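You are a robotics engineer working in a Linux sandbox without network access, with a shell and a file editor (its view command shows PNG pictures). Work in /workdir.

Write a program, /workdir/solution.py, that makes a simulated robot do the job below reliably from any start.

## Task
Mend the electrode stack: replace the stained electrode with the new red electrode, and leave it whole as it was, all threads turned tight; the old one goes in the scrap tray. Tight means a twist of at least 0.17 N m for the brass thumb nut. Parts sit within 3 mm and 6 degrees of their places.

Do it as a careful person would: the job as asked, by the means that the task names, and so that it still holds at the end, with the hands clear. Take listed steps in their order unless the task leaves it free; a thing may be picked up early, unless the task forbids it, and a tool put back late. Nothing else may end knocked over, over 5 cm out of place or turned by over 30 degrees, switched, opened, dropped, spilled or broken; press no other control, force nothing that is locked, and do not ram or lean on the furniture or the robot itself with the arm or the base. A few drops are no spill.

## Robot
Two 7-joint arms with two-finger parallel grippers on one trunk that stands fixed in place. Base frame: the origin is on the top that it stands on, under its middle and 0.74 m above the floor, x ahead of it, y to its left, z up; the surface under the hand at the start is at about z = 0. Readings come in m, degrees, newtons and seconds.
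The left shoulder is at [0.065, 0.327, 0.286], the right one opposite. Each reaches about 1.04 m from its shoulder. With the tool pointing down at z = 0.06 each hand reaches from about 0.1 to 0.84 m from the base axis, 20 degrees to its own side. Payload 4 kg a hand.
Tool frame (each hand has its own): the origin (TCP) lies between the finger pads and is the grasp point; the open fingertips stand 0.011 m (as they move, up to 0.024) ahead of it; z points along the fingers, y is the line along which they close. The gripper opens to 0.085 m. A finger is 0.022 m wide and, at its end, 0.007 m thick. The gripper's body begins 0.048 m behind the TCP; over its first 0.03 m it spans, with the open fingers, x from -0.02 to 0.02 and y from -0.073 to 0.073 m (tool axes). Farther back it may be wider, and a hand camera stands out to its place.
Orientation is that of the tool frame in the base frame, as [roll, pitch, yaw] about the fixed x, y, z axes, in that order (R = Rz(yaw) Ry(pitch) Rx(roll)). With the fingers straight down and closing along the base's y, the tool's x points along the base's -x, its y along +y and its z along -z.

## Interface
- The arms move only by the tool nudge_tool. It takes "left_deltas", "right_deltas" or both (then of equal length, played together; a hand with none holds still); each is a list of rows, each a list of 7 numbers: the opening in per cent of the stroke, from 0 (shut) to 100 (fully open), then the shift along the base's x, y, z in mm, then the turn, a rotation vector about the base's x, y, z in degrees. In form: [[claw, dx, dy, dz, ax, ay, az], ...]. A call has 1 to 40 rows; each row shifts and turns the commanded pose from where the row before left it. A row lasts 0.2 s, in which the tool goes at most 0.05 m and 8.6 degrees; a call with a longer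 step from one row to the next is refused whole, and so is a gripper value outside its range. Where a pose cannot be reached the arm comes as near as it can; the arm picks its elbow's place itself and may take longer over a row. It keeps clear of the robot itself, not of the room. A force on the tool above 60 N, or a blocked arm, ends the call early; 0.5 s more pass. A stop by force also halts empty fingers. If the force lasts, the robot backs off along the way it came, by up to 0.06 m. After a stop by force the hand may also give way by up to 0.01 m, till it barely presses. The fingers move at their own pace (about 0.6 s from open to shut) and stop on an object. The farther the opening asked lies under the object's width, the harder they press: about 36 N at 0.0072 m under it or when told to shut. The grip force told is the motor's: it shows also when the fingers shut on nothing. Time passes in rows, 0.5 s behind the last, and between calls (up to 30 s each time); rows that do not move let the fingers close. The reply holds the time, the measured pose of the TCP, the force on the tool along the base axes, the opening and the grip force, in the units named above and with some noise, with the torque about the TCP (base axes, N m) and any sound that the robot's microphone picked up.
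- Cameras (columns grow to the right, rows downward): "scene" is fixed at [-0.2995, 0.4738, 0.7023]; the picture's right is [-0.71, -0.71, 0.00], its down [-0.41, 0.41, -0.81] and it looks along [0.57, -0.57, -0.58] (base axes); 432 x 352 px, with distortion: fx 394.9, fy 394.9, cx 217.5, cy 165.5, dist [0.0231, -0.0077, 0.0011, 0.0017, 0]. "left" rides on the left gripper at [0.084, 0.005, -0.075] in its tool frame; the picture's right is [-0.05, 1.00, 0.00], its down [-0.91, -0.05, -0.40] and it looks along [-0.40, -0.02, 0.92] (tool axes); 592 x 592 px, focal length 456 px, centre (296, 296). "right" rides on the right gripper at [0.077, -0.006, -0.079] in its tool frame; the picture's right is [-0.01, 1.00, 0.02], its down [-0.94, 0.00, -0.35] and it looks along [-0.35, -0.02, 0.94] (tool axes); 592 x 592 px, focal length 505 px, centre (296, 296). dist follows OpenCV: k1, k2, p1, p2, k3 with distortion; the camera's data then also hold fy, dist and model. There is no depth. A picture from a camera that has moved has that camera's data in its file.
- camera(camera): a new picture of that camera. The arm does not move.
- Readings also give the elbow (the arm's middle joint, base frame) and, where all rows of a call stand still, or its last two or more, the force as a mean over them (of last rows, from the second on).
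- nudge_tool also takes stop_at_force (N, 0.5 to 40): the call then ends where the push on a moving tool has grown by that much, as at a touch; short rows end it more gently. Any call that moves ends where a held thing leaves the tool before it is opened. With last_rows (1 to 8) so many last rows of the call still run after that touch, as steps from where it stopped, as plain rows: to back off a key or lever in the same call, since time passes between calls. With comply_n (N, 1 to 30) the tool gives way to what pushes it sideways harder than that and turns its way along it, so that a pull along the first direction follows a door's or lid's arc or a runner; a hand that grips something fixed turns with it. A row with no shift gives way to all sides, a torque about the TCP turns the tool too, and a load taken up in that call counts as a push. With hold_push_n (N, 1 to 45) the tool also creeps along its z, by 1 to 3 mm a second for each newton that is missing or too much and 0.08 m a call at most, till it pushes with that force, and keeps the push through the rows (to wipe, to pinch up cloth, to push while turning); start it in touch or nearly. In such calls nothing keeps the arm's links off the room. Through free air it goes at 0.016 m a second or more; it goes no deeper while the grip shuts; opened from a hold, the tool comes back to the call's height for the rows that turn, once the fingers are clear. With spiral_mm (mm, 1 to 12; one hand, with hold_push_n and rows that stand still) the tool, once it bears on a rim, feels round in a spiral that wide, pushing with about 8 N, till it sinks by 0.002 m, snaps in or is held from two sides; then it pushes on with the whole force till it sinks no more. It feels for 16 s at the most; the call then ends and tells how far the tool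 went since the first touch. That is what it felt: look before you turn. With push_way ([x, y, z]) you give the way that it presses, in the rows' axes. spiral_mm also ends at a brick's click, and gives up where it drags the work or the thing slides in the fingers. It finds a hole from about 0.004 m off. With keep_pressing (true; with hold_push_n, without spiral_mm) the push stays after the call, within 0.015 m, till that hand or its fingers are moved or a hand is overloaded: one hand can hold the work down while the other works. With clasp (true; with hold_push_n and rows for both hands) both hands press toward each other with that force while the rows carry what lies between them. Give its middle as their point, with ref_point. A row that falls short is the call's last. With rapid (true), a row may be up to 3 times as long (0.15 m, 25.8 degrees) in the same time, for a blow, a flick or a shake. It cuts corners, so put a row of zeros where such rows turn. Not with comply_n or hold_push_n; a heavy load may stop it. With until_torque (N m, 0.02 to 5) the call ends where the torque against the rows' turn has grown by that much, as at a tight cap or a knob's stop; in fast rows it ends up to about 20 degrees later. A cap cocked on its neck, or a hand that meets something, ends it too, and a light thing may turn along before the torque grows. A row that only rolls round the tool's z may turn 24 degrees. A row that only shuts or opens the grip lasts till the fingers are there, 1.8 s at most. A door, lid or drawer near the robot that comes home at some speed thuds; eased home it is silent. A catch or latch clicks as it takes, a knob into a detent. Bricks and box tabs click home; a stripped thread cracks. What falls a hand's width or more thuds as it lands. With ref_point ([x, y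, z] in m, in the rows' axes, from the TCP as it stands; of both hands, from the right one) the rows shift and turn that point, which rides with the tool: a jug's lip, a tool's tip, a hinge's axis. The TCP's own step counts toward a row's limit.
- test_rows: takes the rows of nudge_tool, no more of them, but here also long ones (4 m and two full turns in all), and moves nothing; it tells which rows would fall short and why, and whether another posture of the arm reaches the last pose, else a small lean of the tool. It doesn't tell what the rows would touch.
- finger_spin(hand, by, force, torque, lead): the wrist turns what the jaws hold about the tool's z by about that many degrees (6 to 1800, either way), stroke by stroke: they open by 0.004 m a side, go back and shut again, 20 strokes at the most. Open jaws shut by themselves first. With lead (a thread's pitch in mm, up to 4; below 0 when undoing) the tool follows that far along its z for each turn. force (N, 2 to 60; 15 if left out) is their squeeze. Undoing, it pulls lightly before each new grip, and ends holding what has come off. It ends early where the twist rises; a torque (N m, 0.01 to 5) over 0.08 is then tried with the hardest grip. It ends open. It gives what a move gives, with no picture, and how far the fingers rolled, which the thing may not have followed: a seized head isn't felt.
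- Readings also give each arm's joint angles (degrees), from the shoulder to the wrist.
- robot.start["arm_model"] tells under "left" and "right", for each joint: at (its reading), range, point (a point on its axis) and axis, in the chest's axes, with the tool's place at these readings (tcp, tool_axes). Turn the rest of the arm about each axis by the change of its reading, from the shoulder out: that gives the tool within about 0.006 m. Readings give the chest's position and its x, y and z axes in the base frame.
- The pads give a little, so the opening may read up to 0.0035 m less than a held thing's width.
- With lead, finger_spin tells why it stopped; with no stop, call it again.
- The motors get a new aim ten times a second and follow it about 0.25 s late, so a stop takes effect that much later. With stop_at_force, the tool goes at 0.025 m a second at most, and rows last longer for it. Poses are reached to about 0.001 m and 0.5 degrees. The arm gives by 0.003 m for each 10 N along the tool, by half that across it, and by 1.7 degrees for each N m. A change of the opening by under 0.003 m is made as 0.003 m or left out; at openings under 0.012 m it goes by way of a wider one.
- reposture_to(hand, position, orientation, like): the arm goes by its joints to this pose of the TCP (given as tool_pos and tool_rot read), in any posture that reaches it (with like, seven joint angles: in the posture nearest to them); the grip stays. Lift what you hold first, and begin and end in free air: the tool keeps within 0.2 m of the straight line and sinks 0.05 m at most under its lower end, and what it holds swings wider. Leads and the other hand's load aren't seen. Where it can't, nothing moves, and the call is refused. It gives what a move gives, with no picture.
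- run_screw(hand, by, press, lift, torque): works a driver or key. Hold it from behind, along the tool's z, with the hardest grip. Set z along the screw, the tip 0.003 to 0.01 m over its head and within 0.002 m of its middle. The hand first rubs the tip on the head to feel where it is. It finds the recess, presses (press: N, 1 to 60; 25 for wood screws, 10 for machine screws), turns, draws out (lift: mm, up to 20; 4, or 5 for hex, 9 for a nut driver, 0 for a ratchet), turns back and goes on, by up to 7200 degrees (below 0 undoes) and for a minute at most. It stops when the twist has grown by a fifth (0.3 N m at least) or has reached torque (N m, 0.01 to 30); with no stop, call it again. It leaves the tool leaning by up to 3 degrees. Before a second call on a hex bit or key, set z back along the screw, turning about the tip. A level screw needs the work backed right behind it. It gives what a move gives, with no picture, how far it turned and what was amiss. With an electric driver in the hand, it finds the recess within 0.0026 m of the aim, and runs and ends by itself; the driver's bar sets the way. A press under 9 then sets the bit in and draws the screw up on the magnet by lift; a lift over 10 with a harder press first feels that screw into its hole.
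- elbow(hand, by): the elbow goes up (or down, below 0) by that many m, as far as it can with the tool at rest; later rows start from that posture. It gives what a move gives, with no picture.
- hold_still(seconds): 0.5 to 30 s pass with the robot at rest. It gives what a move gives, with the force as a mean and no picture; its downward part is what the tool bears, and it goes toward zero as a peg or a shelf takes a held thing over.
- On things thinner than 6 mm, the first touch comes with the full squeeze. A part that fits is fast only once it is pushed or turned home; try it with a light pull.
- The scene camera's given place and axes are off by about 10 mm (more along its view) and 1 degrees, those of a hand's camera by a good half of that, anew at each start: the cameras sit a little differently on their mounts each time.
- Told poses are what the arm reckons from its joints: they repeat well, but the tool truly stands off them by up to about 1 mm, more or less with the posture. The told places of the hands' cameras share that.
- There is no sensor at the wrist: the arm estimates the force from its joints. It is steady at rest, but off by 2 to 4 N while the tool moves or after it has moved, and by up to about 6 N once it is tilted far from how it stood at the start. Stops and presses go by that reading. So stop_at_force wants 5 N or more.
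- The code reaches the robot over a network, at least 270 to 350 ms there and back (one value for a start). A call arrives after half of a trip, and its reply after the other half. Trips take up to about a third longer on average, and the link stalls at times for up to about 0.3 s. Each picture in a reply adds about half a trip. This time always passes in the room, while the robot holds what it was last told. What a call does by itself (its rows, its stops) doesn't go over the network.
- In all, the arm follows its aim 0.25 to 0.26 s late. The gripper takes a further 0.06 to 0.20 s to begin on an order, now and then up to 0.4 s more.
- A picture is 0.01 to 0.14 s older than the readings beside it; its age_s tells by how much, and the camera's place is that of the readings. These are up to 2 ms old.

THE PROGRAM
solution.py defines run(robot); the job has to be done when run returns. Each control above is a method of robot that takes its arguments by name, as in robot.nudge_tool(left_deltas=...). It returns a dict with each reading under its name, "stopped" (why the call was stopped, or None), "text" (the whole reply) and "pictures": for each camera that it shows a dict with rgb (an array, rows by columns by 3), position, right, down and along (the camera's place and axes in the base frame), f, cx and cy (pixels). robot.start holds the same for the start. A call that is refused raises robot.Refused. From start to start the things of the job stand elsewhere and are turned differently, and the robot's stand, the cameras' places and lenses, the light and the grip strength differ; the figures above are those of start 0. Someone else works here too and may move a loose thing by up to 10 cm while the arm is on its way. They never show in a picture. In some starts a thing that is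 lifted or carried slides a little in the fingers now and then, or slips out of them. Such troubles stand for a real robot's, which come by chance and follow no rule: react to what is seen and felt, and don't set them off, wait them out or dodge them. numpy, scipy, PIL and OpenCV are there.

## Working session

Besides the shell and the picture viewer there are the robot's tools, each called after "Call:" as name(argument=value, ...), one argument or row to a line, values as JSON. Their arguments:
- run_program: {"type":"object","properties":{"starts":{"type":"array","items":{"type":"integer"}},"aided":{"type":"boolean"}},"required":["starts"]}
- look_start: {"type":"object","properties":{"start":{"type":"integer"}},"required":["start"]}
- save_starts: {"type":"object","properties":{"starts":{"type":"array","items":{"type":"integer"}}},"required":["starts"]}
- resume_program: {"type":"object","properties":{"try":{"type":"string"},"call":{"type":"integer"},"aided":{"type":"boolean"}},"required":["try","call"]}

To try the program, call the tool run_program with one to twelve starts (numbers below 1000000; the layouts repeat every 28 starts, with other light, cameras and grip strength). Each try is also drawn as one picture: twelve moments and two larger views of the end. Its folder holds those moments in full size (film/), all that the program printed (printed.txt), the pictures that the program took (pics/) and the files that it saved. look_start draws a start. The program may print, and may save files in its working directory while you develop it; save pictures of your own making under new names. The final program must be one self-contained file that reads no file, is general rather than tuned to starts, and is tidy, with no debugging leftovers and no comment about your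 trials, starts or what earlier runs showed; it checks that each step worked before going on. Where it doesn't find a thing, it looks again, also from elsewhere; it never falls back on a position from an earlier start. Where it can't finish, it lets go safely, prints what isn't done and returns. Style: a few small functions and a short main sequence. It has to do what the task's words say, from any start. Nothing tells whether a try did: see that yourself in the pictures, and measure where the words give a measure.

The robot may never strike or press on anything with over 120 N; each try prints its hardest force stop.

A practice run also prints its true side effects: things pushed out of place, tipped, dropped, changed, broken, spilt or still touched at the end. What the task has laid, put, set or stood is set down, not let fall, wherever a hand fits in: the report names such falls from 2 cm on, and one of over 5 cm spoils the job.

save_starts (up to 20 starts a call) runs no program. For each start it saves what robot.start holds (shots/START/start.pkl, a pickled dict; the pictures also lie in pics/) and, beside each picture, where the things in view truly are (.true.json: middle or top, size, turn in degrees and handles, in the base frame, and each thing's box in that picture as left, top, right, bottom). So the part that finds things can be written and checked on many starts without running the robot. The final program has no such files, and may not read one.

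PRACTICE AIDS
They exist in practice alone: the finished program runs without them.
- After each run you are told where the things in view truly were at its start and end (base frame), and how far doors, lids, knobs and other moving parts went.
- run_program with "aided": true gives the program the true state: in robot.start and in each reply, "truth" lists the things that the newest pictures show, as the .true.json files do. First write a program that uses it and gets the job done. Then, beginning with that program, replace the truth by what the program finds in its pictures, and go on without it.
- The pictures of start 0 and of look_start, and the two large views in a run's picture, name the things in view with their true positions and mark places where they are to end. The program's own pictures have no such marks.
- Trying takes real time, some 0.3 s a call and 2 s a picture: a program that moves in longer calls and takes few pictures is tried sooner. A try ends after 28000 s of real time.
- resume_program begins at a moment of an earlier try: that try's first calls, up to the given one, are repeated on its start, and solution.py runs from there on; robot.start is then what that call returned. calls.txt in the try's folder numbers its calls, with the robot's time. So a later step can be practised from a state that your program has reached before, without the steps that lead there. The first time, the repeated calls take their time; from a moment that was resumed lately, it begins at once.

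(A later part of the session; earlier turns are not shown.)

```bash
cd /workdir && sed -n 481,1100p dev/sol.py
```

```text
        return Pose(point, near_angle(yaw, wound), lean.as_rotvec(degrees=True))

    @property
    def height(self):
        return self.reply["right_tool_pos"][2]

    @property
    def width(self):
        return self.reply["right_gripper_width"]

    def call(self, tool, **arguments):
        """Use one of the robot's controls; gives why it stopped early, or an empty text."""
        self.reply = tool(**arguments)
        stopped = self.reply["stopped"] or ""
        if self.load and self.width < 0.008:
            self.load.point, self.load.fallen = self.pose.point, True
            name, self.load = self.load.name, None
            raise Dropped(f"the {name} slipped out of the fingers")
        return stopped

    def nudge(self, steps, **options):
        rows = [[100 * self.opening / FULL_OPENING, *map(float, step)] for step in steps]
        stopped = self.call(self.robot.nudge_tool, right_deltas=rows, **options)
        if "left the tool" in stopped:
            self.call(self.robot.hold_still, seconds=1.0)
        return stopped

    def move(self, goal, step=0.035, **options):
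        """Go straight to a pose, by step metres in each row; gives why it stopped early."""
        poses = poses_between(self.pose, goal, step, 8)
        steps = [[*(b.point - a.point) * 1000, *(b.rotation * a.rotation.inv()).as_rotvec(degrees=True)]
                 for a, b in zip(poses, poses[1:])]
        for first in range(0, len(steps), 40):
            stopped = self.nudge(steps[first:first + 40], **options)
            if stopped:
                return stopped
        return ""

    def settle(self, goal):
        """Work off what a long move leaves over."""
        for _ in range(3):
            if gap(self.pose.point, goal.point) > 0.0005 or abs(near_angle(self.pose.yaw - goal.yaw, 0)) > 0.5:
                self.move(goal)

    def feel(self, goal, step=0.002, force=6):
        """Go gently toward a pose; tells whether something was in the way."""
        for _ in range(4):
            before = self.pose.point
            if not self.move(goal, step, stop_at_force=force):
                return False
            if np.linalg.norm(self.pose.point - before) < 0.0015:
                break
            step = 0.001
        return True

    def open(self, opening):
        self.opening, self.load = float(opening), None
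        self.nudge([np.zeros(6)])

    def grasp(self, part):
        """Shut the fingers; tells whether the part is between them."""
        self.open(0)
        self.load = part if abs(self.width - part.size[1]) < 0.004 else None
        return self.load is not None

    def feel_for_rod(self):
        """Press the load down lightly and circle till it slips over the rod ends."""
        self.nudge(np.zeros((3, 6)), hold_push_n=5, spiral_mm=4)

    def spin(self, **options):
        return self.call(self.robot.finger_spin, hand="right", **options)

    def raise_elbow(self):
        self.call(self.robot.elbow, hand="right", by=0.4)

    def picture(self):
        return self.robot.camera(camera="right")["pictures"]["right"]

    def look(self):
        return View(self.picture(), self.camera)


def take_up_posture(robot, side, pose):
    """Bring an arm to a pose high over the table, with its elbow up."""
    mirror = 1 if side == "right" else -1
    way = bearing(pose.point - SHOULDER * [1, mirror, 1])
    like = [mirror * way, 20, 0, 90, 0, 70, near_angle(180 + mirror * (pose.yaw - way), 0)]
    return robot.reposture_to(hand=side, position=pose.point.tolist(), like=[float(angle) for angle in like],
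                              orientation=pose.rotation.as_euler("xyz", degrees=True).tolist())


def ready_arms(hand):
    """Lift both hands, put the left one aside and the right one where the survey begins."""
    robot = hand.robot
    rises = {f"{side}_deltas": [[100, 0, 0, 100 * max(0.45 - robot.start[f"{side}_tool_pos"][2], 0), 0, 0, 0]] * 10
             for side in ("left", "right")}
    robot.nudge_tool(**rises)
    take_up_posture(robot, "left", Pose(np.array([0.12, 0.62, 0.5]), 180))
    hand.reply = take_up_posture(robot, "right", SURVEY[0].at(0.4))


# ---------------------------------------------------------------- getting to know the scene

def pictures_from(hand, poses):
    pictures = []
    for pose in poses:
        hand.move(pose)
        pictures.append(hand.picture())
    return pictures


def stack_sightings(hand, pictures):
    """The views that agree on where the stack's pair of nuts is, each with its pair."""
    views = [View(picture, hand.camera) for picture in pictures]
    seen = [(view, pair) for view in views if (pair := nut_pair(view)) is not None]
    groups = [[other for other in seen if gap(other[1].mean(0), pair.mean(0)) < 0.04] for _, pair in seen]
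    return max(groups, key=len, default=[])


def find_stack(hand):
    """Look over the table; gives the pictures and roughly the stack's middle."""
    pictures = []
    for poses in (SURVEY, WIDER_SURVEY):
        pictures += pictures_from(hand, poses)
        hand.camera.cast = colour_cast(pictures)
        seen = stack_sightings(hand, pictures)
        if len(seen) >= 2:
            return pictures, np.mean([pair for _, pair in seen], axis=(0, 1))
    raise GiveUp("the stack was not found")


def calibrate(hand, middle):
    """Circle over the stack to learn how the camera sits; gives the pictures and the tops of the nuts."""
    pictures = []
    for turns in ((135, 45, -45, -135), (-100, -20, 20, 100)):
        heights = (0.28, 0.205, 0.205, 0.28) * 2
        poses = [Pose(at_height(middle, z), easy_yaw(middle) + turn) for z, turn in zip(heights, np.repeat(turns, 2))]
        hand.move(poses[0].at(hand.height))
        pictures += pictures_from(hand, poses)
        seen = stack_sightings(hand, pictures)
        if len(seen) >= 6:
            mount, tops, misfit = fit_mount(*zip(*seen))
            if misfit < 1:
                hand.camera.mount = mount
                return pictures, tops
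    raise GiveUp("the nuts could not be measured")


def touch(hand, point, yaw):
    """The height of the surface near a point, felt with the shut fingertips."""
    above = Pose(point + (FINGERTIP + 0.025) * UP, yaw)
    hand.move(above.at(max(hand.height, above.point[2])))
    hand.move(above)
    if not hand.feel(above.backed(-0.05)):
        raise GiveUp("the top of the stack was not felt")
    surface = hand.height - FINGERTIP - 0.001
    hand.move(hand.pose.backed(0.03))
    return surface


def measure_stack(hand, tops):
    """Touch a nut and the clamp bar: that fixes the heights, which the camera alone leaves open."""
    yaw = Bench(tops, tops[0, 2]).yaw
    hand.open(0)
    error = touch(hand, tops[0], yaw) - tops[0, 2]
    hand.camera.mount[3:] += hand.look().axes.T @ UP * error
    return Bench(tops, touch(hand, tops.mean(0) + (error - NUT[2] * gap(*tops)) * UP, yaw))


def survey(hand):
    """Find and measure the stack and map the table; gives the bench and the views."""
    overview, middle = find_stack(hand)
    close, tops = calibrate(hand, middle)
    bench = measure_stack(hand, tops)
    views = [View(picture, hand.camera) for picture in overview + close]
    bench.heights = height_bounds(views, bench.cells, bench.CELL)
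    bench.unmap(bench.middle, bench.yaw, BASE_PLATE * bench.unit)
    return bench, views


# ---------------------------------------------------------------- finding and handling loose parts

class Handler:
    """Finds, picks up, carries and sets down the loose things on the bench."""

    def __init__(self, hand, bench):
        self.hand, self.bench = hand, bench
        self.grip = Grip()

    def has_room(self, poses, margin=0.012):
        load, obstacles = self.hand.load, self.bench.obstacles(self.hand.load)
        return all(reachable(pose) and clearance(obstacles, pose, self.hand.width, load and load.size) > margin
                   for pose in poses)

    def travel(self, goal):
        """Go to a pose: up as far as is needed to pass over everything, across, and down."""
        start = self.hand.pose
        levels = np.arange(max(start.point[2], goal.point[2]), 0.37, 0.015)
        z = next((z for z in levels if self.has_room(poses_between(start.at(z), goal.at(z), 0.015, 10)[1:])), 0.37)
        for pose in (start.at(z), goal.at(z), goal):
            if len(poses_between(self.hand.pose, pose, 0.002, 1)) > 2 and self.hand.move(pose):
                raise GiveUp("the hand met something on its way")

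    def views_of(self, point, height=0.22):
        """Views of a point on the table from several sides, as long as more are asked for."""
        for turn, side in itertools.product((0, -90, 90, 180), (0.05, -0.05)):
            yaw = self.bench.yaw + turn
            for z in (height, 0.3, 0.37):
                offset = side * heading(yaw + 90) - (0.36 * z - 0.05) * heading(yaw)
                pose = Pose(at_height(point + offset, z), yaw)
                if self.has_room([pose]):
                    self.travel(pose)
                    yield self.hand.look()
                    break

    def views_of_table(self):
        for pose in SURVEY + WIDER_SURVEY:
            self.travel(pose)
            yield self.hand.look()

    def sight(self, part, view, z=None):
        """The part's holes in a view, as they would lie at height z (on the table if left out); or None."""
        bench = self.bench
        z = bench.table + part.size[2] if z is None else z
        if part.is_nut:
            others = [view.slide(other.point, z) for other in bench.parts if other.is_nut and other is not part]
            found = [hole[None] for hole in nuts_in(view, z, bench.unit) if all(gap(hole, o) > 0.015 for o in others)]
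        else:
            found = plates_in(view, z, part.size, bench.unit, part.colour)
        if not found:
            return None
        holes = found[0] if part.point is None else min(found, key=lambda holes: gap(holes.mean(0), part.point))
        holes = holes[np.argsort(holes @ heading(part.yaw))]
        self.place_by_holes(part, holes)
        return holes

    @staticmethod
    def place_by_holes(part, holes):
        part.point = np.mean(holes, axis=0)
        part.yaw = bearing(holes[1] - holes[0]) if len(holes) == 2 else part.yaw

    def pin_down(self, part):
        """Measure the part's place from two views that agree; tells whether that worked."""
        last = None
        for view in self.views_of(part.point):
            holes = self.sight(part, view)
            if holes is None:
                continue
            if last and gap(last[0], view.eye) > 0.04:
                eyes = np.array([last[0], view.eye])
                meetings, misses = zip(*(triangulate(eyes, np.array(pair)) for pair in zip(last[1], holes)))
                lift = np.array(meetings)[:, 2] - self.bench.table - part.size[2]
                if max(misses) < 0.0012 and -0.005 < lift.min() and lift.max() < 0.05:
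                    self.place_by_holes(part, meetings)
                    return True
            last = view.eye, holes
        return False

    def locate(self, part):
        """Find a part where it was last seen, or else anywhere on the table."""
        if part.point is not None and self.pin_down(part):
            return
        if not any(self.sight(part, view) is not None and self.pin_down(part) for view in self.views_of_table()):
            raise GiveUp(f"the {part.name} was not found")

    def sight_tray(self, views):
        tray = self.bench.tray
        for view in views:
            if place := tray_in(view, self.bench.table + tray.size[2], tray.size):
                tray.point, tray.yaw = place
                return True
        return False

    def locate_tray(self):
        tray = self.bench.tray
        nearby = [] if tray.point is None else self.views_of(tray.point, 0.28)
        if not self.sight_tray(itertools.chain(nearby, self.views_of_table())):
            raise GiveUp("the scrap tray was not found")

    def choose_grip(self, part):
        """The plainest grip on a part that the arm reaches and has room for."""
        obstacles = self.bench.obstacles(part)
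        turns = range(0, 360, 30) if part.is_nut else (0, 180)
        shifts = (0,) if part.is_nut else (0, 0.015, -0.015, 0.028, -0.028)
        options = itertools.product(turns, (0, 12, -12, 24, -24), (0, 14, -14), shifts, (0.016, 0.008))
        grips = sorted(itertools.starmap(Grip, options), key=lambda grip: (
            grip.awkwardness, -grip.slack, abs(near_angle(part.yaw + grip.turn - self.bench.yaw, 0))))
        best, most = None, -0.004
        for grip in grips:
            pose = grip.pose(part, part.point, part.yaw)
            room = clearance(obstacles, pose, part.size[1] + grip.slack) if reachable(pose) else -1
            if room > 0.004:
                return grip
            if room > most:
                best, most = grip, room
        if best is None:
            raise GiveUp(f"there is no room to take hold of the {part.name}")
        return best

    def near_hole(self, part, yaw):
        """How far along yaw the part's hole nearest the camera lies from where it should; None if it has gone."""
        expected = part.point - (0 if part.is_nut else self.bench.unit / 2) * heading(yaw)
        hole, sureness = centre_hole(self.hand.look(), expected, HOLE_RADIUS * self.bench.unit,
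                                     yellowness if part.is_nut else brightness)
        return (hole - expected) @ heading(yaw) if sureness > SURE_HOLE else None

    def pick(self, part):
        """Take a part off the table; tells whether it is in the hand."""
        hand = self.hand
        self.locate(part)
        self.grip = self.choose_grip(part)
        pose = self.grip.pose(part, part.point, part.yaw)
        hand.open(part.size[1] + self.grip.slack)
        self.travel(pose.backed(0.045))
        hand.settle(pose.backed(0.045))
        if self.near_hole(part, pose.yaw) is not None:
            if hand.feel(pose, 0.004):
                hand.move(hand.pose.backed(0.0015))
            if hand.height < pose.point[2] + 0.005 and self.near_hole(part, pose.yaw) is not None:
                if not hand.grasp(part):
                    hand.open(part.size[1] + self.grip.slack)
        hand.move(pose.backed(0.045), 0.015)
        return hand.load is part

    def free_spot(self, part):
        """A place near the stack with room round it for the part and the hand."""
        bench, obstacles = self.bench, self.bench.obstacles(part)
        cells = bench.cells[::2, ::2][bench.heights[::2, ::2] == 0] + part.size[2] * UP
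        cells = cells[(cells[:, 0] > 0.08) & (gap(cells, SHOULDER) > 0.28) & (gap(cells, SHOULDER) < 0.62)]
        cost = gap(cells, bench.middle) + 0.3 * np.abs(gap(cells, SHOULDER) - 0.42)
        for spare, turn in ((0.04, 0), (0.04, 90), (0.02, 0), (0.02, 90)):
            yaw = bench.yaw - turn - self.grip.turn
            for cell in cells[np.argsort(cost)]:
                pose = self.grip.pose(part, cell, yaw)
                level = Grip(self.grip.turn).pose(part, cell - 0.004 * UP, yaw)
                if (reachable(pose) and clearance(obstacles, level, part.size[1] + 0.016, part.size + spare) > 0.012
                        and clearance(obstacles, pose, part.size[1] + 0.016) > 0.012):
                    return cell, yaw
        raise GiveUp(f"there is no room to put down the {part.name}")

    def set_down(self, part, point, yaw):
        """Lower the part in the hand to a place and let go; if it meets something early, keep it and tell so."""
        hand, pose = self.hand, self.grip.pose(part, point, yaw)
        above = pose.at(pose.point[2] + 0.04)
        self.travel(above)
        landed = hand.feel(pose.at(pose.point[2] - 0.008)) and hand.height < pose.point[2] + 0.01
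        if landed:
            hand.open(part.size[1] + 0.012)
            part.point, part.yaw, part.fallen = point, yaw, False
        hand.move(above, 0.015)
        return landed

    def park(self, part):
        """Set the part in the hand down on a free spot of the table."""
        self.grip = self.grip._replace(roll=0.0)
        for _ in range(4):
            point, yaw = self.free_spot(part)
            if self.set_down(part, point, yaw):
                return
            self.bench.heights[outside_by(self.bench.cells, point, yaw, part.size) < 0.01] = 0.03
        raise GiveUp(f"the {part.name} could not be put down")

    def fetch(self, part):
        """Get a part squarely into the hand; one that lay badly is first put down where there is room."""
        for _ in range(6):
            if self.pick(part):
                if not part.fallen and self.grip.awkwardness == 0:
                    self.grip = Grip()
                    return
                self.park(part)
        raise GiveUp(f"the {part.name} could not be picked up")


# ---------------------------------------------------------------- the work on the stack

class Repair(Handler):
    """Takes the stack apart and builds it up again."""

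    def take_stock(self, views):
        """Find the tray and the red electrode before anything is undone; gives the red electrode."""
        bench = self.bench
        red = Part("red electrode", "red", ELECTRODE * bench.unit)
        bench.parts.append(red)
        if not self.sight_tray(views):
            self.locate_tray()
        bench.unmap(bench.tray.point, bench.tray.yaw, bench.tray.size)
        for view in itertools.chain(views, self.views_of_table()):
            if self.sight(red, view) is not None:
                self.hand.camera.red_hue = np.median(near_angle(face_hsv(view, red.point, red.yaw, red.size)[0], 0))
                bench.unmap(red.point, red.yaw, red.size)
                return red
        raise GiveUp("the red electrode was not found")

    def over_rods(self, part, point):
        """The pose that holds a part just clear of the rod ends."""
        return Grip().pose(part, point + (part.size[2] + 0.012) * UP, self.bench.yaw)

    def nut_lift(self, nut, rod):
        """How far over the clamp bar the nut sits on a rod, by the camera; None if it isn't there."""
        seat = at_height(rod, self.bench.bar_top + nut.size[2])
        self.hand.open(nut.size[1] + 0.016)
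        self.hand.move(self.hand.pose.at(seat[2] + 0.05))
        for turn in (0, -60, 60):
            self.hand.move(Pose(seat + 0.05 * UP, self.bench.yaw + turn))
            view = self.hand.look()
            for hole in nuts_in(view, seat[2] + 0.004, self.bench.unit):
                top, miss = triangulate(np.array([view.eye, rod + UP]), np.array([hole, rod]))
                if miss < 0.002 and -0.004 < top[2] - seat[2] < 0.02:
                    nut.point = at_height(rod, top[2])
                    return top[2] - seat[2]
        return None

    def reach_nut(self, nut):
        """Put the open fingers round a nut on its rod."""
        pose = Grip().pose(nut, nut.point, self.bench.yaw)
        self.hand.raise_elbow()
        self.hand.move(pose.backed(0.016))
        self.hand.settle(pose.backed(0.016))
        if self.hand.feel(pose, 0.004):
            raise GiveUp("the fingers do not go round the nut")

    def unscrew(self, nut, rod):
        """Turn a nut off its rod and lift it clear."""
        self.travel(Pose(rod + 0.05 * UP, self.bench.yaw))
        for _ in range(12):
            if self.nut_lift(nut, rod) is None:
                raise Dropped(f"the {nut.name} fell off its rod")
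            self.reach_nut(nut)
            if "come off" in self.hand.spin(by=-1800, lead=-THREAD_PITCH_MM) and self.hand.grasp(nut):
                self.grip = Grip()
                if not self.hand.feel(self.hand.pose.at(self.over_rods(nut, rod).point[2]), 0.003, 10):
                    return
        raise GiveUp(f"the {nut.name} does not come off")

    def remove_nut(self, rod):
        nut = Part("thumb nut", "brass", NUT * self.bench.unit, rod, self.bench.yaw)
        self.bench.parts.append(nut)
        try:
            self.unscrew(nut, rod)
            self.park(nut)
        except Dropped as mishap:
            print(mishap)
            self.locate(nut)
        return nut

    def top_colour(self):
        """The colour of the uppermost plate on the rods."""
        bench = self.bench
        for turn in (0, -50, 50):
            self.travel(Pose(bench.middle + 0.05 * UP, bench.yaw + turn))
            top = at_height(bench.middle, bench.pile_top)
            if colour := face_colour(self.hand.look(), top, bench.yaw, ELECTRODE * bench.unit):
                return colour
        raise GiveUp("the top of the stack could not be made out")

    def top_plate(self):
        bench, colour = self.bench, self.top_colour()
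        if bench.pile_top == bench.bar_top:
            return Part("clamp bar", "grey", CLAMP_BAR * bench.unit)
        if colour in ("red", "brown"):
            return Part("stained electrode", "brown", ELECTRODE * bench.unit)
        if colour == "grey":
            raise GiveUp("no stained electrode was found")
        return Part(f"{colour} electrode", colour, ELECTRODE * bench.unit)

    def lift_off(self, plate):
        """Draw the uppermost plate up off the rods."""
        hand, bench = self.hand, self.bench
        seat, clear = at_height(bench.middle, bench.pile_top), self.over_rods(plate, bench.middle)
        self.grip = Grip()
        for _ in range(4):
            hand.open(plate.size[1] + 0.016)
            self.travel(clear)
            hand.settle(clear)
            try:
                if hand.feel(self.grip.pose(plate, seat, bench.yaw), 0.005) or not hand.grasp(plate):
                    continue
                if hand.feel(clear, 0.005, 12) and hand.move(hand.pose.at(clear.point[2]), 0.003, comply_n=2):
                    continue
            except Dropped as mishap:
                print(mishap)
                hand.open(plate.size[1] + 0.016)
                if self.top_plate().colour == plate.colour:
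                    continue
            bench.pile_top -= plate.size[2]
            bench.parts.append(plate)
            return
        raise GiveUp(f"the {plate.name} does not come off the rods")

    def remove_plate(self, plate):
        self.lift_off(plate)
        try:
            if self.hand.load:
                return self.park(plate)
        except Dropped as mishap:
            print(mishap)
        self.locate(plate)

    def pose_in_tray(self, plate):
        """The least tilted pose that the arm reaches and that holds the plate on the tray's floor."""
        bench, tray = self.bench, self.bench.tray
        point = at_height(tray.point, bench.table + TRAY_FLOOR * bench.unit + plate.size[2])
        obstacles, inward = bench.obstacles(plate), heading(bearing(point - SHOULDER) + 90)
        for tilt, skew, turn in itertools.product((0, 5, 10, 15, 20, 25, 30, -10, -20), (0, 20, -20), (0, 180)):
            yaw = near_angle(2 * tray.yaw, 2 * bench.yaw) / 2 + skew + turn
            pose = Grip().pose(plate, point, yaw).backed(-FINGERTIP)._replace(lean=tilt * inward).backed(FINGERTIP)
            if reachable(pose) and clearance(obstacles, pose.at(pose.point[2] + 0.03), plate.size[1] + 0.012) > 0.008:
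                return pose
        raise GiveUp("the scrap tray is out of reach")

    def lay_in_tray(self, plate):
        """Lower the plate in the hand into the tray and let go, unless it meets the rim."""
        hand, pose = self.hand, self.pose_in_tray(plate)
        sag = np.abs(pose.rotation.as_matrix()[2, :2]) @ plate.size[:2] / 2
        above = pose.at(pose.point[2] + sag + 0.04)
        self.travel(above)
        if hand.feel(pose.at(pose.point[2] - 0.008), force=5) and hand.height < pose.point[2] + sag + 0.01:
            hand.open(plate.size[1] + 0.012)
            plate.point, plate.yaw = at_height(self.bench.tray.point, self.bench.table + plate.size[2]), pose.yaw
        hand.move(above, 0.015)

    def is_in_tray(self, plate):
        tray = self.bench.tray
        self.locate(plate)
        self.locate_tray()
        edge, _ = outline(plate.point, plate.yaw, plate.size)
        return outside_by(edge, tray.point, tray.yaw, tray.size).max() < 0 and plate.point[2] < tray.point[2] + 0.002

    def scrap(self, plate):
        """Take the stained electrode off the rods and lay it in the tray."""
        self.locate_tray()
        self.lift_off(plate)
        for _ in range(6):
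            try:
                if not self.hand.load:
                    if self.is_in_tray(plate):
                        return
                    self.fetch(plate)
                self.lay_in_tray(plate)
                if self.hand.load:
                    self.park(plate)
            except Dropped as mishap:
                print(mishap)
        raise GiveUp("the stained electrode is not in the scrap tray")

    def thread_on(self, part, axis, top):
        """Slide the part in the hand down the rods till its top is at a height; tells whether it got there."""
        hand, clear = self.hand, self.over_rods(part, axis)
        seated = Grip().pose(part, at_height(axis, top), self.bench.yaw).point[2]
        entered = clear.point[2] - 0.012 - 0.005
        self.travel(clear)
        hand.settle(clear)
        for _ in range(3):
            if hand.height < entered or not hand.feel(hand.pose.at(entered)):
                if hand.height > seated + 0.015:
                    hand.feel(hand.pose.at(seated + 0.008), 0.005)
                hand.feel(hand.pose.at(seated - 0.004), 0.0015)
            if hand.height < seated + 0.003:
                return True
            hand.feel_for_rod()
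        return hand.height < seated + 0.006

    def install(self, plate):
        """Put a plate back on the rods and see that it lies on top of the pile."""
        hand, bench = self.hand, self.bench
        clear = self.over_rods(plate, bench.middle).point[2]
        for _ in range(5):
            try:
                self.fetch(plate)
                if not self.thread_on(plate, bench.middle, bench.pile_top + plate.size[2]):
                    hand.move(hand.pose.at(clear), 0.005)
                    self.park(plate)
                    continue
            except Dropped as mishap:
                print(mishap)
            hand.open(plate.size[1] + 0.016)
            hand.move(hand.pose.at(max(clear, hand.height)), 0.02)
            bench.pile_top += plate.size[2]
            if self.top_colour() == plate.colour:
                return bench.parts.remove(plate)
            bench.pile_top -= plate.size[2]
        raise GiveUp(f"the {plate.name} does not go on the rods")

    def start_nut(self, nut, rod):
        """Set a nut on its rod and give it a first turn."""
        for _ in range(5):
            try:
                self.fetch(nut)
                if not self.thread_on(nut, rod, self.bench.bar_top + THREAD_LENGTH * self.bench.unit + nut.size[2]):
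                    self.hand.move(self.over_rods(nut, rod), 0.005)
                    self.park(nut)
                    continue
                self.hand.load = None
                self.hand.spin(by=360, lead=THREAD_PITCH_MM)
            except Dropped as mishap:
                print(mishap)
                self.travel(Pose(rod + 0.05 * UP, self.bench.yaw))
            if self.nut_lift(nut, rod) is not None:
                return
        raise GiveUp(f"a {nut.name} does not go on its rod")

    def tighten(self, nut, rod):
        """Turn a nut down till it sits on the clamp bar and resists the tightening torque."""
        self.travel(Pose(rod + 0.05 * UP, self.bench.yaw))
        stopped = ""
        for _ in range(12):
            lift = self.nut_lift(nut, rod)
            if lift is None:
                self.start_nut(nut, rod)
            elif lift < 0.0015 and ("torque asked for" in stopped or "too hard" in stopped):
                return
            self.reach_nut(nut)
            stopped = self.hand.spin(by=1800, lead=THREAD_PITCH_MM, torque=TIGHT_TORQUE)
        raise GiveUp(f"a {nut.name} is not tight")

    def stand_clear(self):
        """Put down what is still in the hand, if that can be done, and lift the hand away."""
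        hand = self.hand
        try:
            if hand.load:
```

```bash
cd /workdir && sed -n 1096,1140p dev/sol.py; cat tools/lg.py; ls runs | tail -5; ls runs/017_start3; python tools/lg.py runs/017_start3 0 140
```

```text
    def stand_clear(self):
        """Put down what is still in the hand, if that can be done, and lift the hand away."""
        hand = self.hand
        try:
            if hand.load:
                hand.feel(hand.pose.at(self.bench.table), 0.004)
        except Dropped as mishap:
            print(mishap)
        hand.open(min(hand.width + 0.012, FULL_OPENING))
        hand.move(hand.pose.at(0.33), 0.02)


def mend(repair, views, to_do):
    red = repair.take_stock(views)
    rods = repair.bench.rods
    nuts = [repair.remove_nut(rod) for rod in rods]
    good = []
    while (plate := repair.top_plate()).colour != "brown":
        repair.remove_plate(plate)
        good.append(plate)
    repair.scrap(plate)
    to_do.pop(0)
    for plate in [red, *reversed(good)]:
        repair.install(plate)
    to_do.pop(0)
    for nut, rod in zip(nuts, rods):
        repair.start_nut(nut, rod)
        repair.tighten(nut, rod)
    for nut, rod in zip(nuts, rods):
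        repair.tighten(nut, rod)
    to_do.pop(0)


def run(robot):
    hand, repair = Hand(robot), None
    to_do = ["stained electrode to the scrap tray", "stack rebuilt with the red electrode", "both nuts tight"]
    try:
        ready_arms(hand)
        bench, views = survey(hand)
        repair = Repair(hand, bench)
        mend(repair, views, to_do)
    except (GiveUp, robot.Refused) as reason:
        print(f"Stopped: {reason}. Not done: {'; '.join(to_do)}.")
    if repair:
        repair.stand_clear()
"""lg.py run first last [all]: compact log"""
import sys,re
r=sys.argv[1]; a,b=int(sys.argv[2]),int(sys.argv[3]); full=len(sys.argv)>4
for l in open(f'/workdir/runs/{r}/log.txt'):
    m=re.match(r'\s*(\d+)\s+([\d.]+)\s+(.*)',l)
    if not m: print(l.rstrip()); continue
    if not a<=int(m[1])<=b: continue
    t=m[3]
    if 'tray_in None' in t or t=='. cam': continue
    if not full and (t.startswith(('. elbow','. cam','> nut_lift','> reach_nut','> locate ','> pin_down','> sight_tray','< sight_tray','> top_','< top_plate','> fetch','> park','> set_down','< sight [','< pick True','< set_down True')) or (t.startswith('. nudge') and 'stopped' not in t and 'spiral' not in t and 'reach' not in t)): continue
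    t=re.sub(r'stopped in row (\d+) \(right hand\): the force on the tool changed by as much as was asked.*',r'TOUCH r\1',t).replace('; the commanded pose is now the measured one','').replace("{'stop_at_force': ",'{f')
    t=re.sub(r' +',' ',t).replace('[ ','[').replace(', ',' ')
    if len(sys.argv)<=5: t=re.sub(r' q \[.*? (-?\d+)\] ',r' q7=\1 ',t)
    print(m[1],t[:330])
016_start27
016_start3
016_start5
016_start9
017_start3
calls.txt
film
film.png
log.txt
pics
printed.txt
solution.pyTraceback (most recent call last):
  File "/workdir/tools/lg.py", line 4, in <module>
    for l in open(f'/workdir/runs/{r}/log.txt'):
             ~~~~^^^^^^^^^^^^^^^^^^^^^^^^^^^^^^
FileNotFoundError: [Errno 2] No such file or directory: '/workdir/runs/runs/017_start3/log.txt'
```

```bash
cd /workdir && python tools/lg.py 017_start3 0 125 all | cut -c1-220
```

```text
1 . nudge 10 [0.468 -0.2764 0.4498] [180.0 0.1 -179.9] F [-0.8 -0.2 -2.9] w 0.0851 q7=148 e0.66
2 . repos 0 [0.4681 -0.2764 0.4495] [180.0 0.0 180.0] F [-0.7 0.0 -2.9] w 0.0851 q7=148 e0.66
3 . repos 0 [0.3402 -0.2502 0.3999] [179.9 0.2 60.1] F [0.9 -1.6 0.1] w 0.0851 q7=45 e0.71
3 > find_stack
4 . nudge 1 [0.34 -0.2495 0.3702] [179.9 -0.3 60.1] F [0.4 -1.0 0.4] w 0.0851 q7=46 e0.71
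5 . cam TRUE white electrode [0.32 0.002 0.018] y-77.0 t0 z[0.01 0.027]; green electrode [0.32 0.002 0.035] y-77.0 t0 z[0.027 0.042]; red electrode [0.185 0.056 0.004] y133.0 t0 z[-0.004 0.012]; yellow electrode [0.32 0.
6 . nudge 7 [0.2606 -0.0211 0.37 ] [-179.9 0.2 90.0] F [1.0 -1.8 -1.2] w 0.0851 q7=26 e0.70
8 . nudge 11 [0.3298 0.1 0.3699] [-179.9 0.2 9.5] F [-0.5 -3.1 -0.6] w 0.0851 q7=-55 e0.65
10 . nudge 9 [0.2702 0.2003 0.3706] [-179.9 -0.1 80.3] F [0.8 -0.7 -1.1] w 0.0851 q7=2 e0.60
12 . nudge 9 [0.1803 0.1501 0.3685] [179.8 0.0 149.9] F [-0.1 0.0 -0.4] w 0.0851 q7=56 e0.64
14 . nudge 7 [0.2004 -0.0798 0.3697] [179.8 -0.4 -179.8] F [0.4 -1.4 -1.9] w 0.0851 q7=128 e0.70
15 < find_stack [[] [0.3197 0.0033 0.135 ]]
15 > calibrate [0.3197 0.0033 0.135 ]
16 . nudge 5 [0.3191 0.0032 0.3693] [-179.7 -0.1 -173.0] F [0.4 -2.1 -1.5] w 0.0851 q7=114 e0.67
17 . nudge 3 [0.3191 0.0032 0.2809] [-179.9 0.2 -172.5] F [-0.6 -2.2 0.6] w 0.0851 q7=111 e0.66
19 . nudge 3 [0.3196 0.0032 0.205 ] [-179.9 0.2 -172.5] F [-0.1 -0.6 2.6] w 0.0851 q7=107 e0.64
21 . nudge 12 [0.3199 0.0036 0.205 ] [179.7 0.0 97.1] F [0.5 -0.6 -0.9] w 0.0851 q7=30 e0.67
23 . nudge 3 [0.3204 0.0028 0.2808] [180.0 -0.4 97.4] F [-0.3 -0.2 -0.7] w 0.0851 q7=34 e0.68
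25 . nudge 12 [0.319 0.0029 0.2787] [-179.6 0.2 7.6] F [1.6 -0.2 -0.8] w 0.0851 q7=-49 e0.69
27 . nudge 3 [0.3191 0.0034 0.2044] [179.7 0.2 7.3] F [0.9 -1.4 -0.2] w 0.0851 q7=-51 e0.68
29 . nudge 12 [0.3194 0.0034 0.2048] [179.9 -0.2 -82.8] F [0.7 -0.8 -1.3] w 0.0851 q7=-133 e0.68
31 . nudge 3 [0.3193 0.0036 0.2807] [-179.8 0.1 -82.6] F [-0.5 -1.3 -2.5] w 0.0851 q7=-133 e0.69
32 < fit_mount [[-0.0026 -0.0034 -0.0012 -0.0021 -0.003 0.0016] [[0.312 0.0374 0.1264] [0.3282 -0.0337 0.1277]] 0.1091]
32 < calibrate [[] [[0.312 0.0374 0.1264] [0.3282 -0.0337 0.1277]]]
32 > measure_stack [[0.312 0.0374 0.1264] [0.3282 -0.0337 0.1277]]
33 . nudge 1 [0.3193 0.0036 0.2808] [-179.9 0.1 -82.6] F [0.4 -0.9 -2.8] w 0.0 q7=-133 e0.69
33 > touch [0.312 0.0374 0.1264] -77.1510
34 . nudge 24 [0.3126 0.0371 0.2807] [179.9 0.1 103.2] F [0.7 -0.9 -0.9] w 0.0 q7=36 e0.67
35 . nudge 4 [0.3112 0.0374 0.1742] [179.9 0.1 103.0] F [0.2 -2.2 -0.4] w 0.0 q7=32 e0.65
36 . nudge 25 {f6} [0.3118 0.0376 0.1533] [-179.8 -0.1 102.7] F [-0.7 -0.7 0.8] w 0.0 q7=31 e0.65 TOUCH r12
37 . nudge 29 {f6} [0.3117 0.0375 0.1533] [-179.8 -0.1 102.7] F [0.1 -0.5 0.6] w 0.0 q7=31 e0.65 TOUCH r4
38 . nudge 1 [0.3117 0.0367 0.1835] [-179.9 -0.1 102.7] F [0.5 -1.7 -3.1] w 0.0 q7=32 e0.66
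38 < touch 0.1293
39 > touch [0.3201 0.0019 0.1155] -77.1510
40 . nudge 2 [0.3206 0.0025 0.1838] [-179.9 -0.2 102.7] F [-1.1 0.7 -1.1] w 0.0 q7=36 e0.66
41 . nudge 1 [0.3199 0.0013 0.163 ] [179.8 0.3 103.2] F [1.3 0.5 -0.4] w 0.0 q7=35 e0.66
42 . nudge 25 {f6} [0.3196 0.002 0.1392] [179.9 0.3 102.7] F [1.7 -0.2 -0.2] w 0.0 q7=33 e0.65 TOUCH r15
43 . nudge 26 {f6} [0.3201 0.0023 0.1392] [179.9 0.2 102.7] F [1.6 0.3 -0.8] w 0.0 q7=33 e0.65 TOUCH r5
44 . nudge 1 [0.3199 0.0016 0.1693] [-179.9 -0.1 102.7] F [-0.2 -0.5 -2.1] w 0.0 q7=36 e0.66
44 < touch 0.1152
44 < measure_stack 
44 > take_stock []
44 > sight_tray []
44 < tray_in [[0.3084 -0.2236 0.0204] 64.6986]
44 < sight_tray True
44 < sight None
44 < sight [[0.1597 0.0822 0.0117] [0.2092 0.0284 0.0117]]
44 < take_stock <red electrode [0.1844 0.0553 0.0117] -47.4>
44 > remove_nut [0.312 0.0374 0.1291]
44 > unscrew <thumb nut [0.312 0.0374 0.1291] -77.2> [0.312 0.0374 0.1291]
45 . nudge 1 [0.3198 0.0015 0.1787] [-179.9 -0.1 102.7] F [-0.5 -0.8 -2.4] w 0.0 q7=36 e0.66
46 . nudge 2 [0.3114 0.038 0.1787] [180.0 0.2 102.9] F [-0.8 -2.1 -2.0] w 0.0 q7=32 e0.65
46 > nut_lift <thumb nut [0.312 0.0374 0.1291] -77.2> [0.312 0.0374 0.1291]
47 . nudge 1 [0.3114 0.0379 0.1789] [180.0 0.1 102.9] F [-0.9 -2.0 -2.0] w 0.0381 q7=32 e0.65
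48 . nudge 1 [0.3114 0.0381 0.1797] [180.0 0.1 102.9] F [-0.7 -1.8 -2.6] w 0.0381 q7=32 e0.65
49 . nudge 1 [0.3124 0.0375 0.1798] [180.0 0.1 102.9] F [-1.3 -1.4 -2.4] w 0.0381 q7=32 e0.65
50 < nut_lift -0.0005
50 > reach_nut <thumb nut [0.312 0.0374 0.1291] -77.2>
51 . elbow 0 {'by': 0.4} [0.3123 0.0376 0.1799] [180.0 0.1 102.9] F [-1.6 -0.4 -1.2] w 0.0381 q7=38 e0.66 right hand out of reach approached as far as the arm can: row 1
52 . nudge 1 [0.3123 0.037 0.1592] [180.0 0.1 103.0] F [-1.5 -1.3 -1.5] w 0.0381 q7=37 e0.65
53 . nudge 1 [0.3123 0.037 0.1591] [180.0 0.1 102.9] F [-1.2 -1.3 -1.3] w 0.0381 q7=37 e0.65
54 . nudge 1 [0.3113 0.0375 0.1591] [180.0 0.1 102.9] F [-1.0 -0.8 -1.4] w 0.0381 q7=37 e0.65
55 . nudge 1 [0.3123 0.0376 0.159 ] [180.0 -0.4 102.6] F [-1.0 -0.8 -2.6] w 0.0381 q7=37 e0.65
56 . nudge 4 {f6} [0.3114 0.0374 0.1423] [179.9 0.0 103.0] F [-1.2 0.5 -1.8] w 0.0381 q7=36 e0.65
57 . finge 0 {'by': -1800 'lead': -1.0} [0.3121 0.0377 0.1459] [179.5 0.2 -87.1] F [0.1 -0.6 0.0] w 0.0328 q7=172 e0.55 fingers rolled: -890.0 strokes: 6
57 > nut_lift <thumb nut [0.312 0.0374 0.1291] -77.2> [0.312 0.0374 0.1291]
58 . nudge 1 [0.3121 0.0377 0.1459] [179.5 0.2 -87.1] F [0.1 -0.4 -0.2] w 0.0387 q7=172 e0.55
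59 . nudge 40 [0.3123 0.0381 0.1744] [-179.9 0.7 -40.4] F [-0.1 -1.7 -1.1] w 0.0387 q7=-92 e0.66
60 . nudge 6 [0.312 0.0376 0.1775] [179.5 0.1 -87.3] F [-1.1 -0.2 -1.5] w 0.0387 q7=-133 e0.66
61 . nudge 24 [0.312 0.0376 0.1809] [-179.8 0.1 102.9] F [0.4 -2.3 -0.5] w 0.0387 q7=32 e0.65
62 . cam TRUE purple electrode [0.321 0.002 0.081] y-77.0 t0 z[0.073 0.088]; blue electrode [0.321 0.002 0.096] y-77.0 t0 z[0.088 0.104]; clamp bar [0.321 0.002 0.11] y-77.0 t0 z[0.104 0.115]; brass thumb nut [0.312 0.03
62 < nut_lift 0.0016
62 > reach_nut <thumb nut [0.312 0.0374 0.1313] -77.2>
63 . elbow 0 {'by': 0.4} [0.3119 0.0377 0.1807] [-179.8 0.0 103.0] F [-0.1 -2.8 -1.0] w 0.0387 q7=38 e0.66 right hand out of reach approached as far as the arm can: row 1
64 . nudge 1 [0.3116 0.0367 0.1608] [-179.8 0.1 103.0] F [-0.7 -1.5 -1.0] w 0.0387 q7=37 e0.65
65 . nudge 1 [0.3126 0.0379 0.1613] [-179.8 0.1 103.0] F [-0.8 -1.4 -0.2] w 0.0387 q7=37 e0.65
66 . nudge 1 [0.3121 0.0375 0.1608] [179.9 -0.3 102.5] F [-1.0 -1.1 -0.2] w 0.0387 q7=36 e0.66
67 . nudge 4 {f6} [0.3118 0.0372 0.1453] [179.6 0.1 103.0] F [-0.2 -0.6 0.9] w 0.0387 q7=36 e0.65
68 . finge 0 {'by': -1800 'lead': -1.0} [0.3119 0.0378 0.1491] [-179.8 0.2 -87.1] F [0.3 -0.3 -1.8] w 0.0323 q7=171 e0.56 fingers rolled: -890.0 strokes: 6
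68 > nut_lift <thumb nut [0.312 0.0374 0.1313] -77.2> [0.312 0.0374 0.1291]
69 . nudge 1 [0.3119 0.0378 0.149 ] [-179.8 0.2 -87.1] F [0.4 -0.2 -1.7] w 0.0384 q7=171 e0.56
70 . nudge 40 [0.3117 0.0385 0.1768] [-179.5 -0.1 -40.4] F [0.7 -2.2 -2.0] w 0.0384 q7=-94 e0.66
71 . nudge 6 [0.3118 0.0383 0.1811] [-179.6 0.4 -87.1] F [0.4 -0.6 -2.7] w 0.0384 q7=-134 e0.66
72 . nudge 24 [0.3118 0.0382 0.1789] [179.6 -0.1 102.7] F [-1.7 -2.0 -0.3] w 0.0384 q7=31 e0.65
73 . cam TRUE brass thumb nut [0.312 0.038 0.127] y-100.0 t0 z[0.12 0.134];
73 < nut_lift 0.0041
73 > reach_nut <thumb nut [0.312 0.0374 0.1338] -77.2>
74 . elbow 0 {'by': 0.4} [0.3119 0.0379 0.1788] [179.6 -0.1 102.6] F [-1.4 -2.2 -2.3] w 0.0384 q7=36 e0.66 right hand out of reach approached as far as the arm can: row 1
75 . nudge 1 [0.3119 0.0372 0.1635] [-179.7 0.0 103.0] F [1.3 0.9 0.3] w 0.0384 q7=37 e0.65
76 . nudge 4 {f6} [0.3122 0.0377 0.1471] [179.9 0.0 102.6] F [1.5 0.6 0.2] w 0.0384 q7=35 e0.65
77 . finge 0 {'by': -1800 'lead': -1.0} [0.3116 0.0381 0.1544] [179.6 -0.3 -87.4] F [-0.2 -1.5 -2.6] w 0.0216 q7=172 e0.56 fingers rolled: -710.0 strokes: 5 stopped: it has come off its thread and is still held
78 . nudge 1 [0.3116 0.0381 0.1544] [179.6 -0.3 -87.4] F [0.0 -1.6 -2.2] w 0.0216 q7=172 e0.56
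79 . nudge 40 {f10} [0.3118 0.0377 0.1667] [179.5 0.1 -40.7] F [-0.2 -0.6 -1.1] w 0.0216 q7=-93 e0.66
80 . nudge 6 {f10} [0.3117 0.0377 0.1687] [179.4 -0.3 -87.5] F [-2.1 0.6 -0.4] w 0.0216 q7=-133 e0.66
80 > park <thumb nut [0.312 0.0374 0.1338] -77.2>
80 < free_spot [[0.228 -0.028 0.0108] -77.1510]
80 > set_down <thumb nut [0.312 0.0374 0.1338] -77.2> [0.228 -0.028 0.0108] -77.1510
81 . nudge 1 [0.312 0.0385 0.1838] [179.4 -0.3 -87.4] F [0.3 -0.9 -1.8] w 0.0216 q7=-134 e0.66
82 . nudge 24 [0.2274 -0.0292 0.1842] [-179.8 -0.2 103.0] F [0.4 -0.8 -2.5] w 0.0216 q7=32 e0.69
83 . nudge 4 [0.2279 -0.0278 0.0639] [179.9 0.0 102.8] F [1.3 0.1 -2.2] w 0.0216 q7=21 e0.65
84 . nudge 24 {f6} [0.2287 -0.0281 0.0242] [179.9 0.0 102.8] F [-0.2 0.0 0.1] w 0.0216 q7=18 e0.63 TOUCH r22
85 . nudge 8 {f6} [0.2287 -0.0278 0.0242] [179.8 0.0 102.8] F [-0.2 0.4 -0.5] w 0.0216 q7=18 e0.63 TOUCH r5
86 . nudge 1 [0.2287 -0.0278 0.0242] [179.8 0.0 102.8] F [-0.3 0.5 -0.7] w 0.0344 q7=18 e0.63
87 . nudge 3 [0.2281 -0.0288 0.0641] [-180.0 0.3 102.8] F [0.4 -1.1 -1.6] w 0.0344 q7=21 e0.65
87 < set_down True
87 < remove_nut <thumb nut [0.228 -0.028 0.0108] -77.2>
87 > remove_nut [0.3282 -0.0337 0.1291]
87 > unscrew <thumb nut [0.3282 -0.0337 0.1291] -77.2> [0.3282 -0.0337 0.1291]
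88 . nudge 4 [0.2277 -0.0281 0.1798] [180.0 0.3 102.9] F [0.3 -0.2 -0.5] w 0.0344 q7=31 e0.69
89 . nudge 3 [0.3279 -0.0334 0.1793] [-179.7 0.0 102.9] F [-0.7 -0.8 -1.7] w 0.0344 q7=43 e0.67
89 > nut_lift <thumb nut [0.3282 -0.0337 0.1291] -77.2> [0.3282 -0.0337 0.1291]
90 . nudge 1 [0.328 -0.0335 0.1792] [-179.7 0.0 102.9] F [-0.7 -0.9 -1.7] w 0.0384 q7=43 e0.67
91 . nudge 1 [0.328 -0.0335 0.1792] [-179.7 0.0 102.9] F [-0.6 -0.8 -1.6] w 0.0384 q7=43 e0.67
92 . nudge 1 [0.328 -0.0335 0.1805] [179.9 -0.4 102.9] F [-0.5 -0.7 -1.2] w 0.0384 q7=44 e0.67
93 . cam TRUE brass thumb nut [0.229 -0.028 0.003] y83.0 t0 z[-0.004 0.011];
93 < nut_lift 0.0007
93 > reach_nut <thumb nut [0.3282 -0.0337 0.1304] -77.2>
94 . elbow 0 {'by': 0.4} [0.3278 -0.0334 0.1805] [-180.0 -0.4 102.9] F [-1.1 -1.5 -3.0] w 0.0384 q7=54 e0.68 right hand out of reach approached as far as the arm can: row 1
95 . nudge 1 [0.3292 -0.0341 0.1596] [179.9 0.3 102.4] F [-0.1 -0.9 -0.9] w 0.0384 q7=53 e0.67
96 . nudge 1 [0.3278 -0.0345 0.1609] [179.9 0.3 102.9] F [1.0 -0.6 -2.1] w 0.0384 q7=53 e0.68
97 . nudge 1 [0.3281 -0.0335 0.1592] [-180.0 -0.3 102.9] F [0.5 -1.5 -1.8] w 0.0384 q7=54 e0.67
98 . nudge 4 {f6} [0.3281 -0.0336 0.1446] [-179.7 0.0 102.9] F [-0.3 -0.6 0.0] w 0.0384 q7=54 e0.67
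99 . finge 0 {'by': -1800 'lead': -1.0} [0.3283 -0.0337 0.1479] [-179.1 0.0 -87.4] F [-1.4 -1.8 -0.7] w 0.0323 q7=175 e0.58 fingers rolled: -890.0 strokes: 6
99 > nut_lift <thumb nut [0.3282 -0.0337 0.1304] -77.2> [0.3282 -0.0337 0.1291]
100 . nudge 1 [0.3283 -0.0337 0.1478] [-179.1 0.0 -87.4] F [-1.5 -1.7 -0.4] w 0.0384 q7=175 e0.58
101 . nudge 40 [0.3279 -0.0334 0.1759] [-179.2 -0.7 -40.6] F [0.3 -0.4 -1.4] w 0.0384 q7=-89 e0.68
102 . nudge 6 [0.3284 -0.0336 0.1802] [-179.1 0.0 -87.3] F [0.9 0.4 -1.6] w 0.0384 q7=-131 e0.68
103 . nudge 24 [0.3279 -0.0339 0.1803] [-180.0 0.0 102.8] F [1.2 -1.8 -1.3] w 0.0384 q7=39 e0.67
104 . cam TRUE brass thumb nut [0.329 -0.033 0.126] y-160.0 t0 z[0.119 0.133];
104 < nut_lift 0.0033
104 > reach_nut <thumb nut [0.3282 -0.0337 0.1329] -77.2>
105 . elbow 0 {'by': 0.4} [0.3282 -0.0337 0.1802] [-180.0 0.0 102.7] F [0.9 -0.9 -0.9] w 0.0384 q7=44 e0.68 right hand out of reach approached as far as the arm can: row 1
106 . nudge 1 [0.3282 -0.0338 0.1629] [-179.9 0.0 102.7] F [0.0 -2.1 0.1] w 0.0384 q7=43 e0.67
107 . nudge 5 {f6} [0.3285 -0.0333 0.1468] [-180.0 0.0 102.7] F [-0.3 -0.8 -0.3] w 0.0384 q7=42 e0.67
108 . finge 0 {'by': -1800 'lead': -1.0} [0.3287 -0.0333 0.1495] [179.8 0.4 -87.0] F [-0.3 0.1 -2.2] w 0.0323 q7=176 e0.57 fingers rolled: -890.0 strokes: 6
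108 > nut_lift <thumb nut [0.3282 -0.0337 0.1329] -77.2> [0.3282 -0.0337 0.1291]
109 . nudge 1 [0.3287 -0.0333 0.1495] [179.8 0.4 -87.0] F [-0.4 0.1 -2.2] w 0.0384 q7=176 e0.57
110 . nudge 40 [0.3289 -0.0337 0.1777] [-179.8 0.5 -40.1] F [-0.4 -0.1 -0.9] w 0.0384 q7=-88 e0.68
111 . nudge 6 [0.3286 -0.0338 0.1816] [179.9 0.3 -86.9] F [-0.9 -1.5 -2.2] w 0.0384 q7=-130 e0.68
112 . nudge 24 [0.3284 -0.0338 0.1793] [179.9 0.0 102.7] F [1.6 -0.4 -2.1] w 0.0384 q7=37 e0.67
113 . cam TRUE brass thumb nut [0.329 -0.033 0.128] y11.0 t0 z[0.121 0.136];
113 < nut_lift 0.0060
113 > reach_nut <thumb nut [0.3282 -0.0337 0.1356] -77.2>
114 . elbow 0 {'by': 0.4} [0.3286 -0.0337 0.1792] [179.9 0.1 102.7] F [-0.5 0.5 -1.5] w 0.0384 q7=43 e0.67 right hand out of reach approached as far as the arm can: row 1
115 . nudge 1 [0.3285 -0.0333 0.1655] [179.8 0.1 102.8] F [-0.1 -1.0 -0.8] w 0.0384 q7=42 e0.67
116 . nudge 5 {f6} [0.3279 -0.0337 0.1496] [-179.8 -0.3 103.2] F [-0.7 0.2 -0.6] w 0.0384 q7=42 e0.67
117 . finge 0 {'by': -1800 'lead': -1.0} [0.3288 -0.034 0.1551] [-179.8 -0.2 -87.2] F [-0.2 -0.4 -2.1] w 0.0221 q7=172 e0.55 fingers rolled: -350.0 strokes: 3 stopped: it has come off its thread and is still held
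118 . nudge 1 [0.3288 -0.034 0.1552] [-179.7 -0.2 -87.2] F [-0.4 -0.3 -2.4] w 0.0221 q7=172 e0.55
119 . nudge 40 {f10} [0.3291 -0.034 0.1681] [-179.9 -0.1 -40.3] F [0.3 1.3 -2.2] w 0.0221 q7=-89 e0.68
120 . nudge 6 {f10} [0.3286 -0.0337 0.1696] [-179.9 0.0 -87.6] F [1.4 -1.3 -1.8] w 0.0221 q7=-132 e0.68
120 > park <thumb nut [0.3282 -0.0337 0.1356] -77.2>
120 < free_spot [[0.404 -0.092 0.0108] -77.1510]
120 > set_down <thumb nut [0.3282 -0.0337 0.1356] -77.2> [0.404 -0.092 0.0108] -77.1510
121 . nudge 1 [0.3286 -0.0342 0.1845] [-179.8 0.0 -87.4] F [0.6 -0.1 -2.7] w 0.0221 q7=-132 e0.68
122 . nudge 24 [0.4033 -0.0913 0.1841] [-179.8 -0.4 103.0] F [0.6 -0.8 -1.8] w 0.0221 q7=52 e0.66
123 . nudge 4 [0.4035 -0.0923 0.0651] [179.9 0.0 102.9] F [1.3 0.3 -0.1] w 0.0221 q7=43 e0.62
124 . nudge 25 {f6} [0.4042 -0.0916 0.0247] [179.9 0.0 102.9] F [0.0 -0.5 1.2] w 0.0221 q7=41 e0.60 TOUCH r24
125 . nudge 9 {f6} [0.4044 -0.0919 0.0247] [179.9 0.0 102.9] F [-0.1 -0.4 0.8] w 0.0221 q7=41 e0.60 TOUCH r5
```

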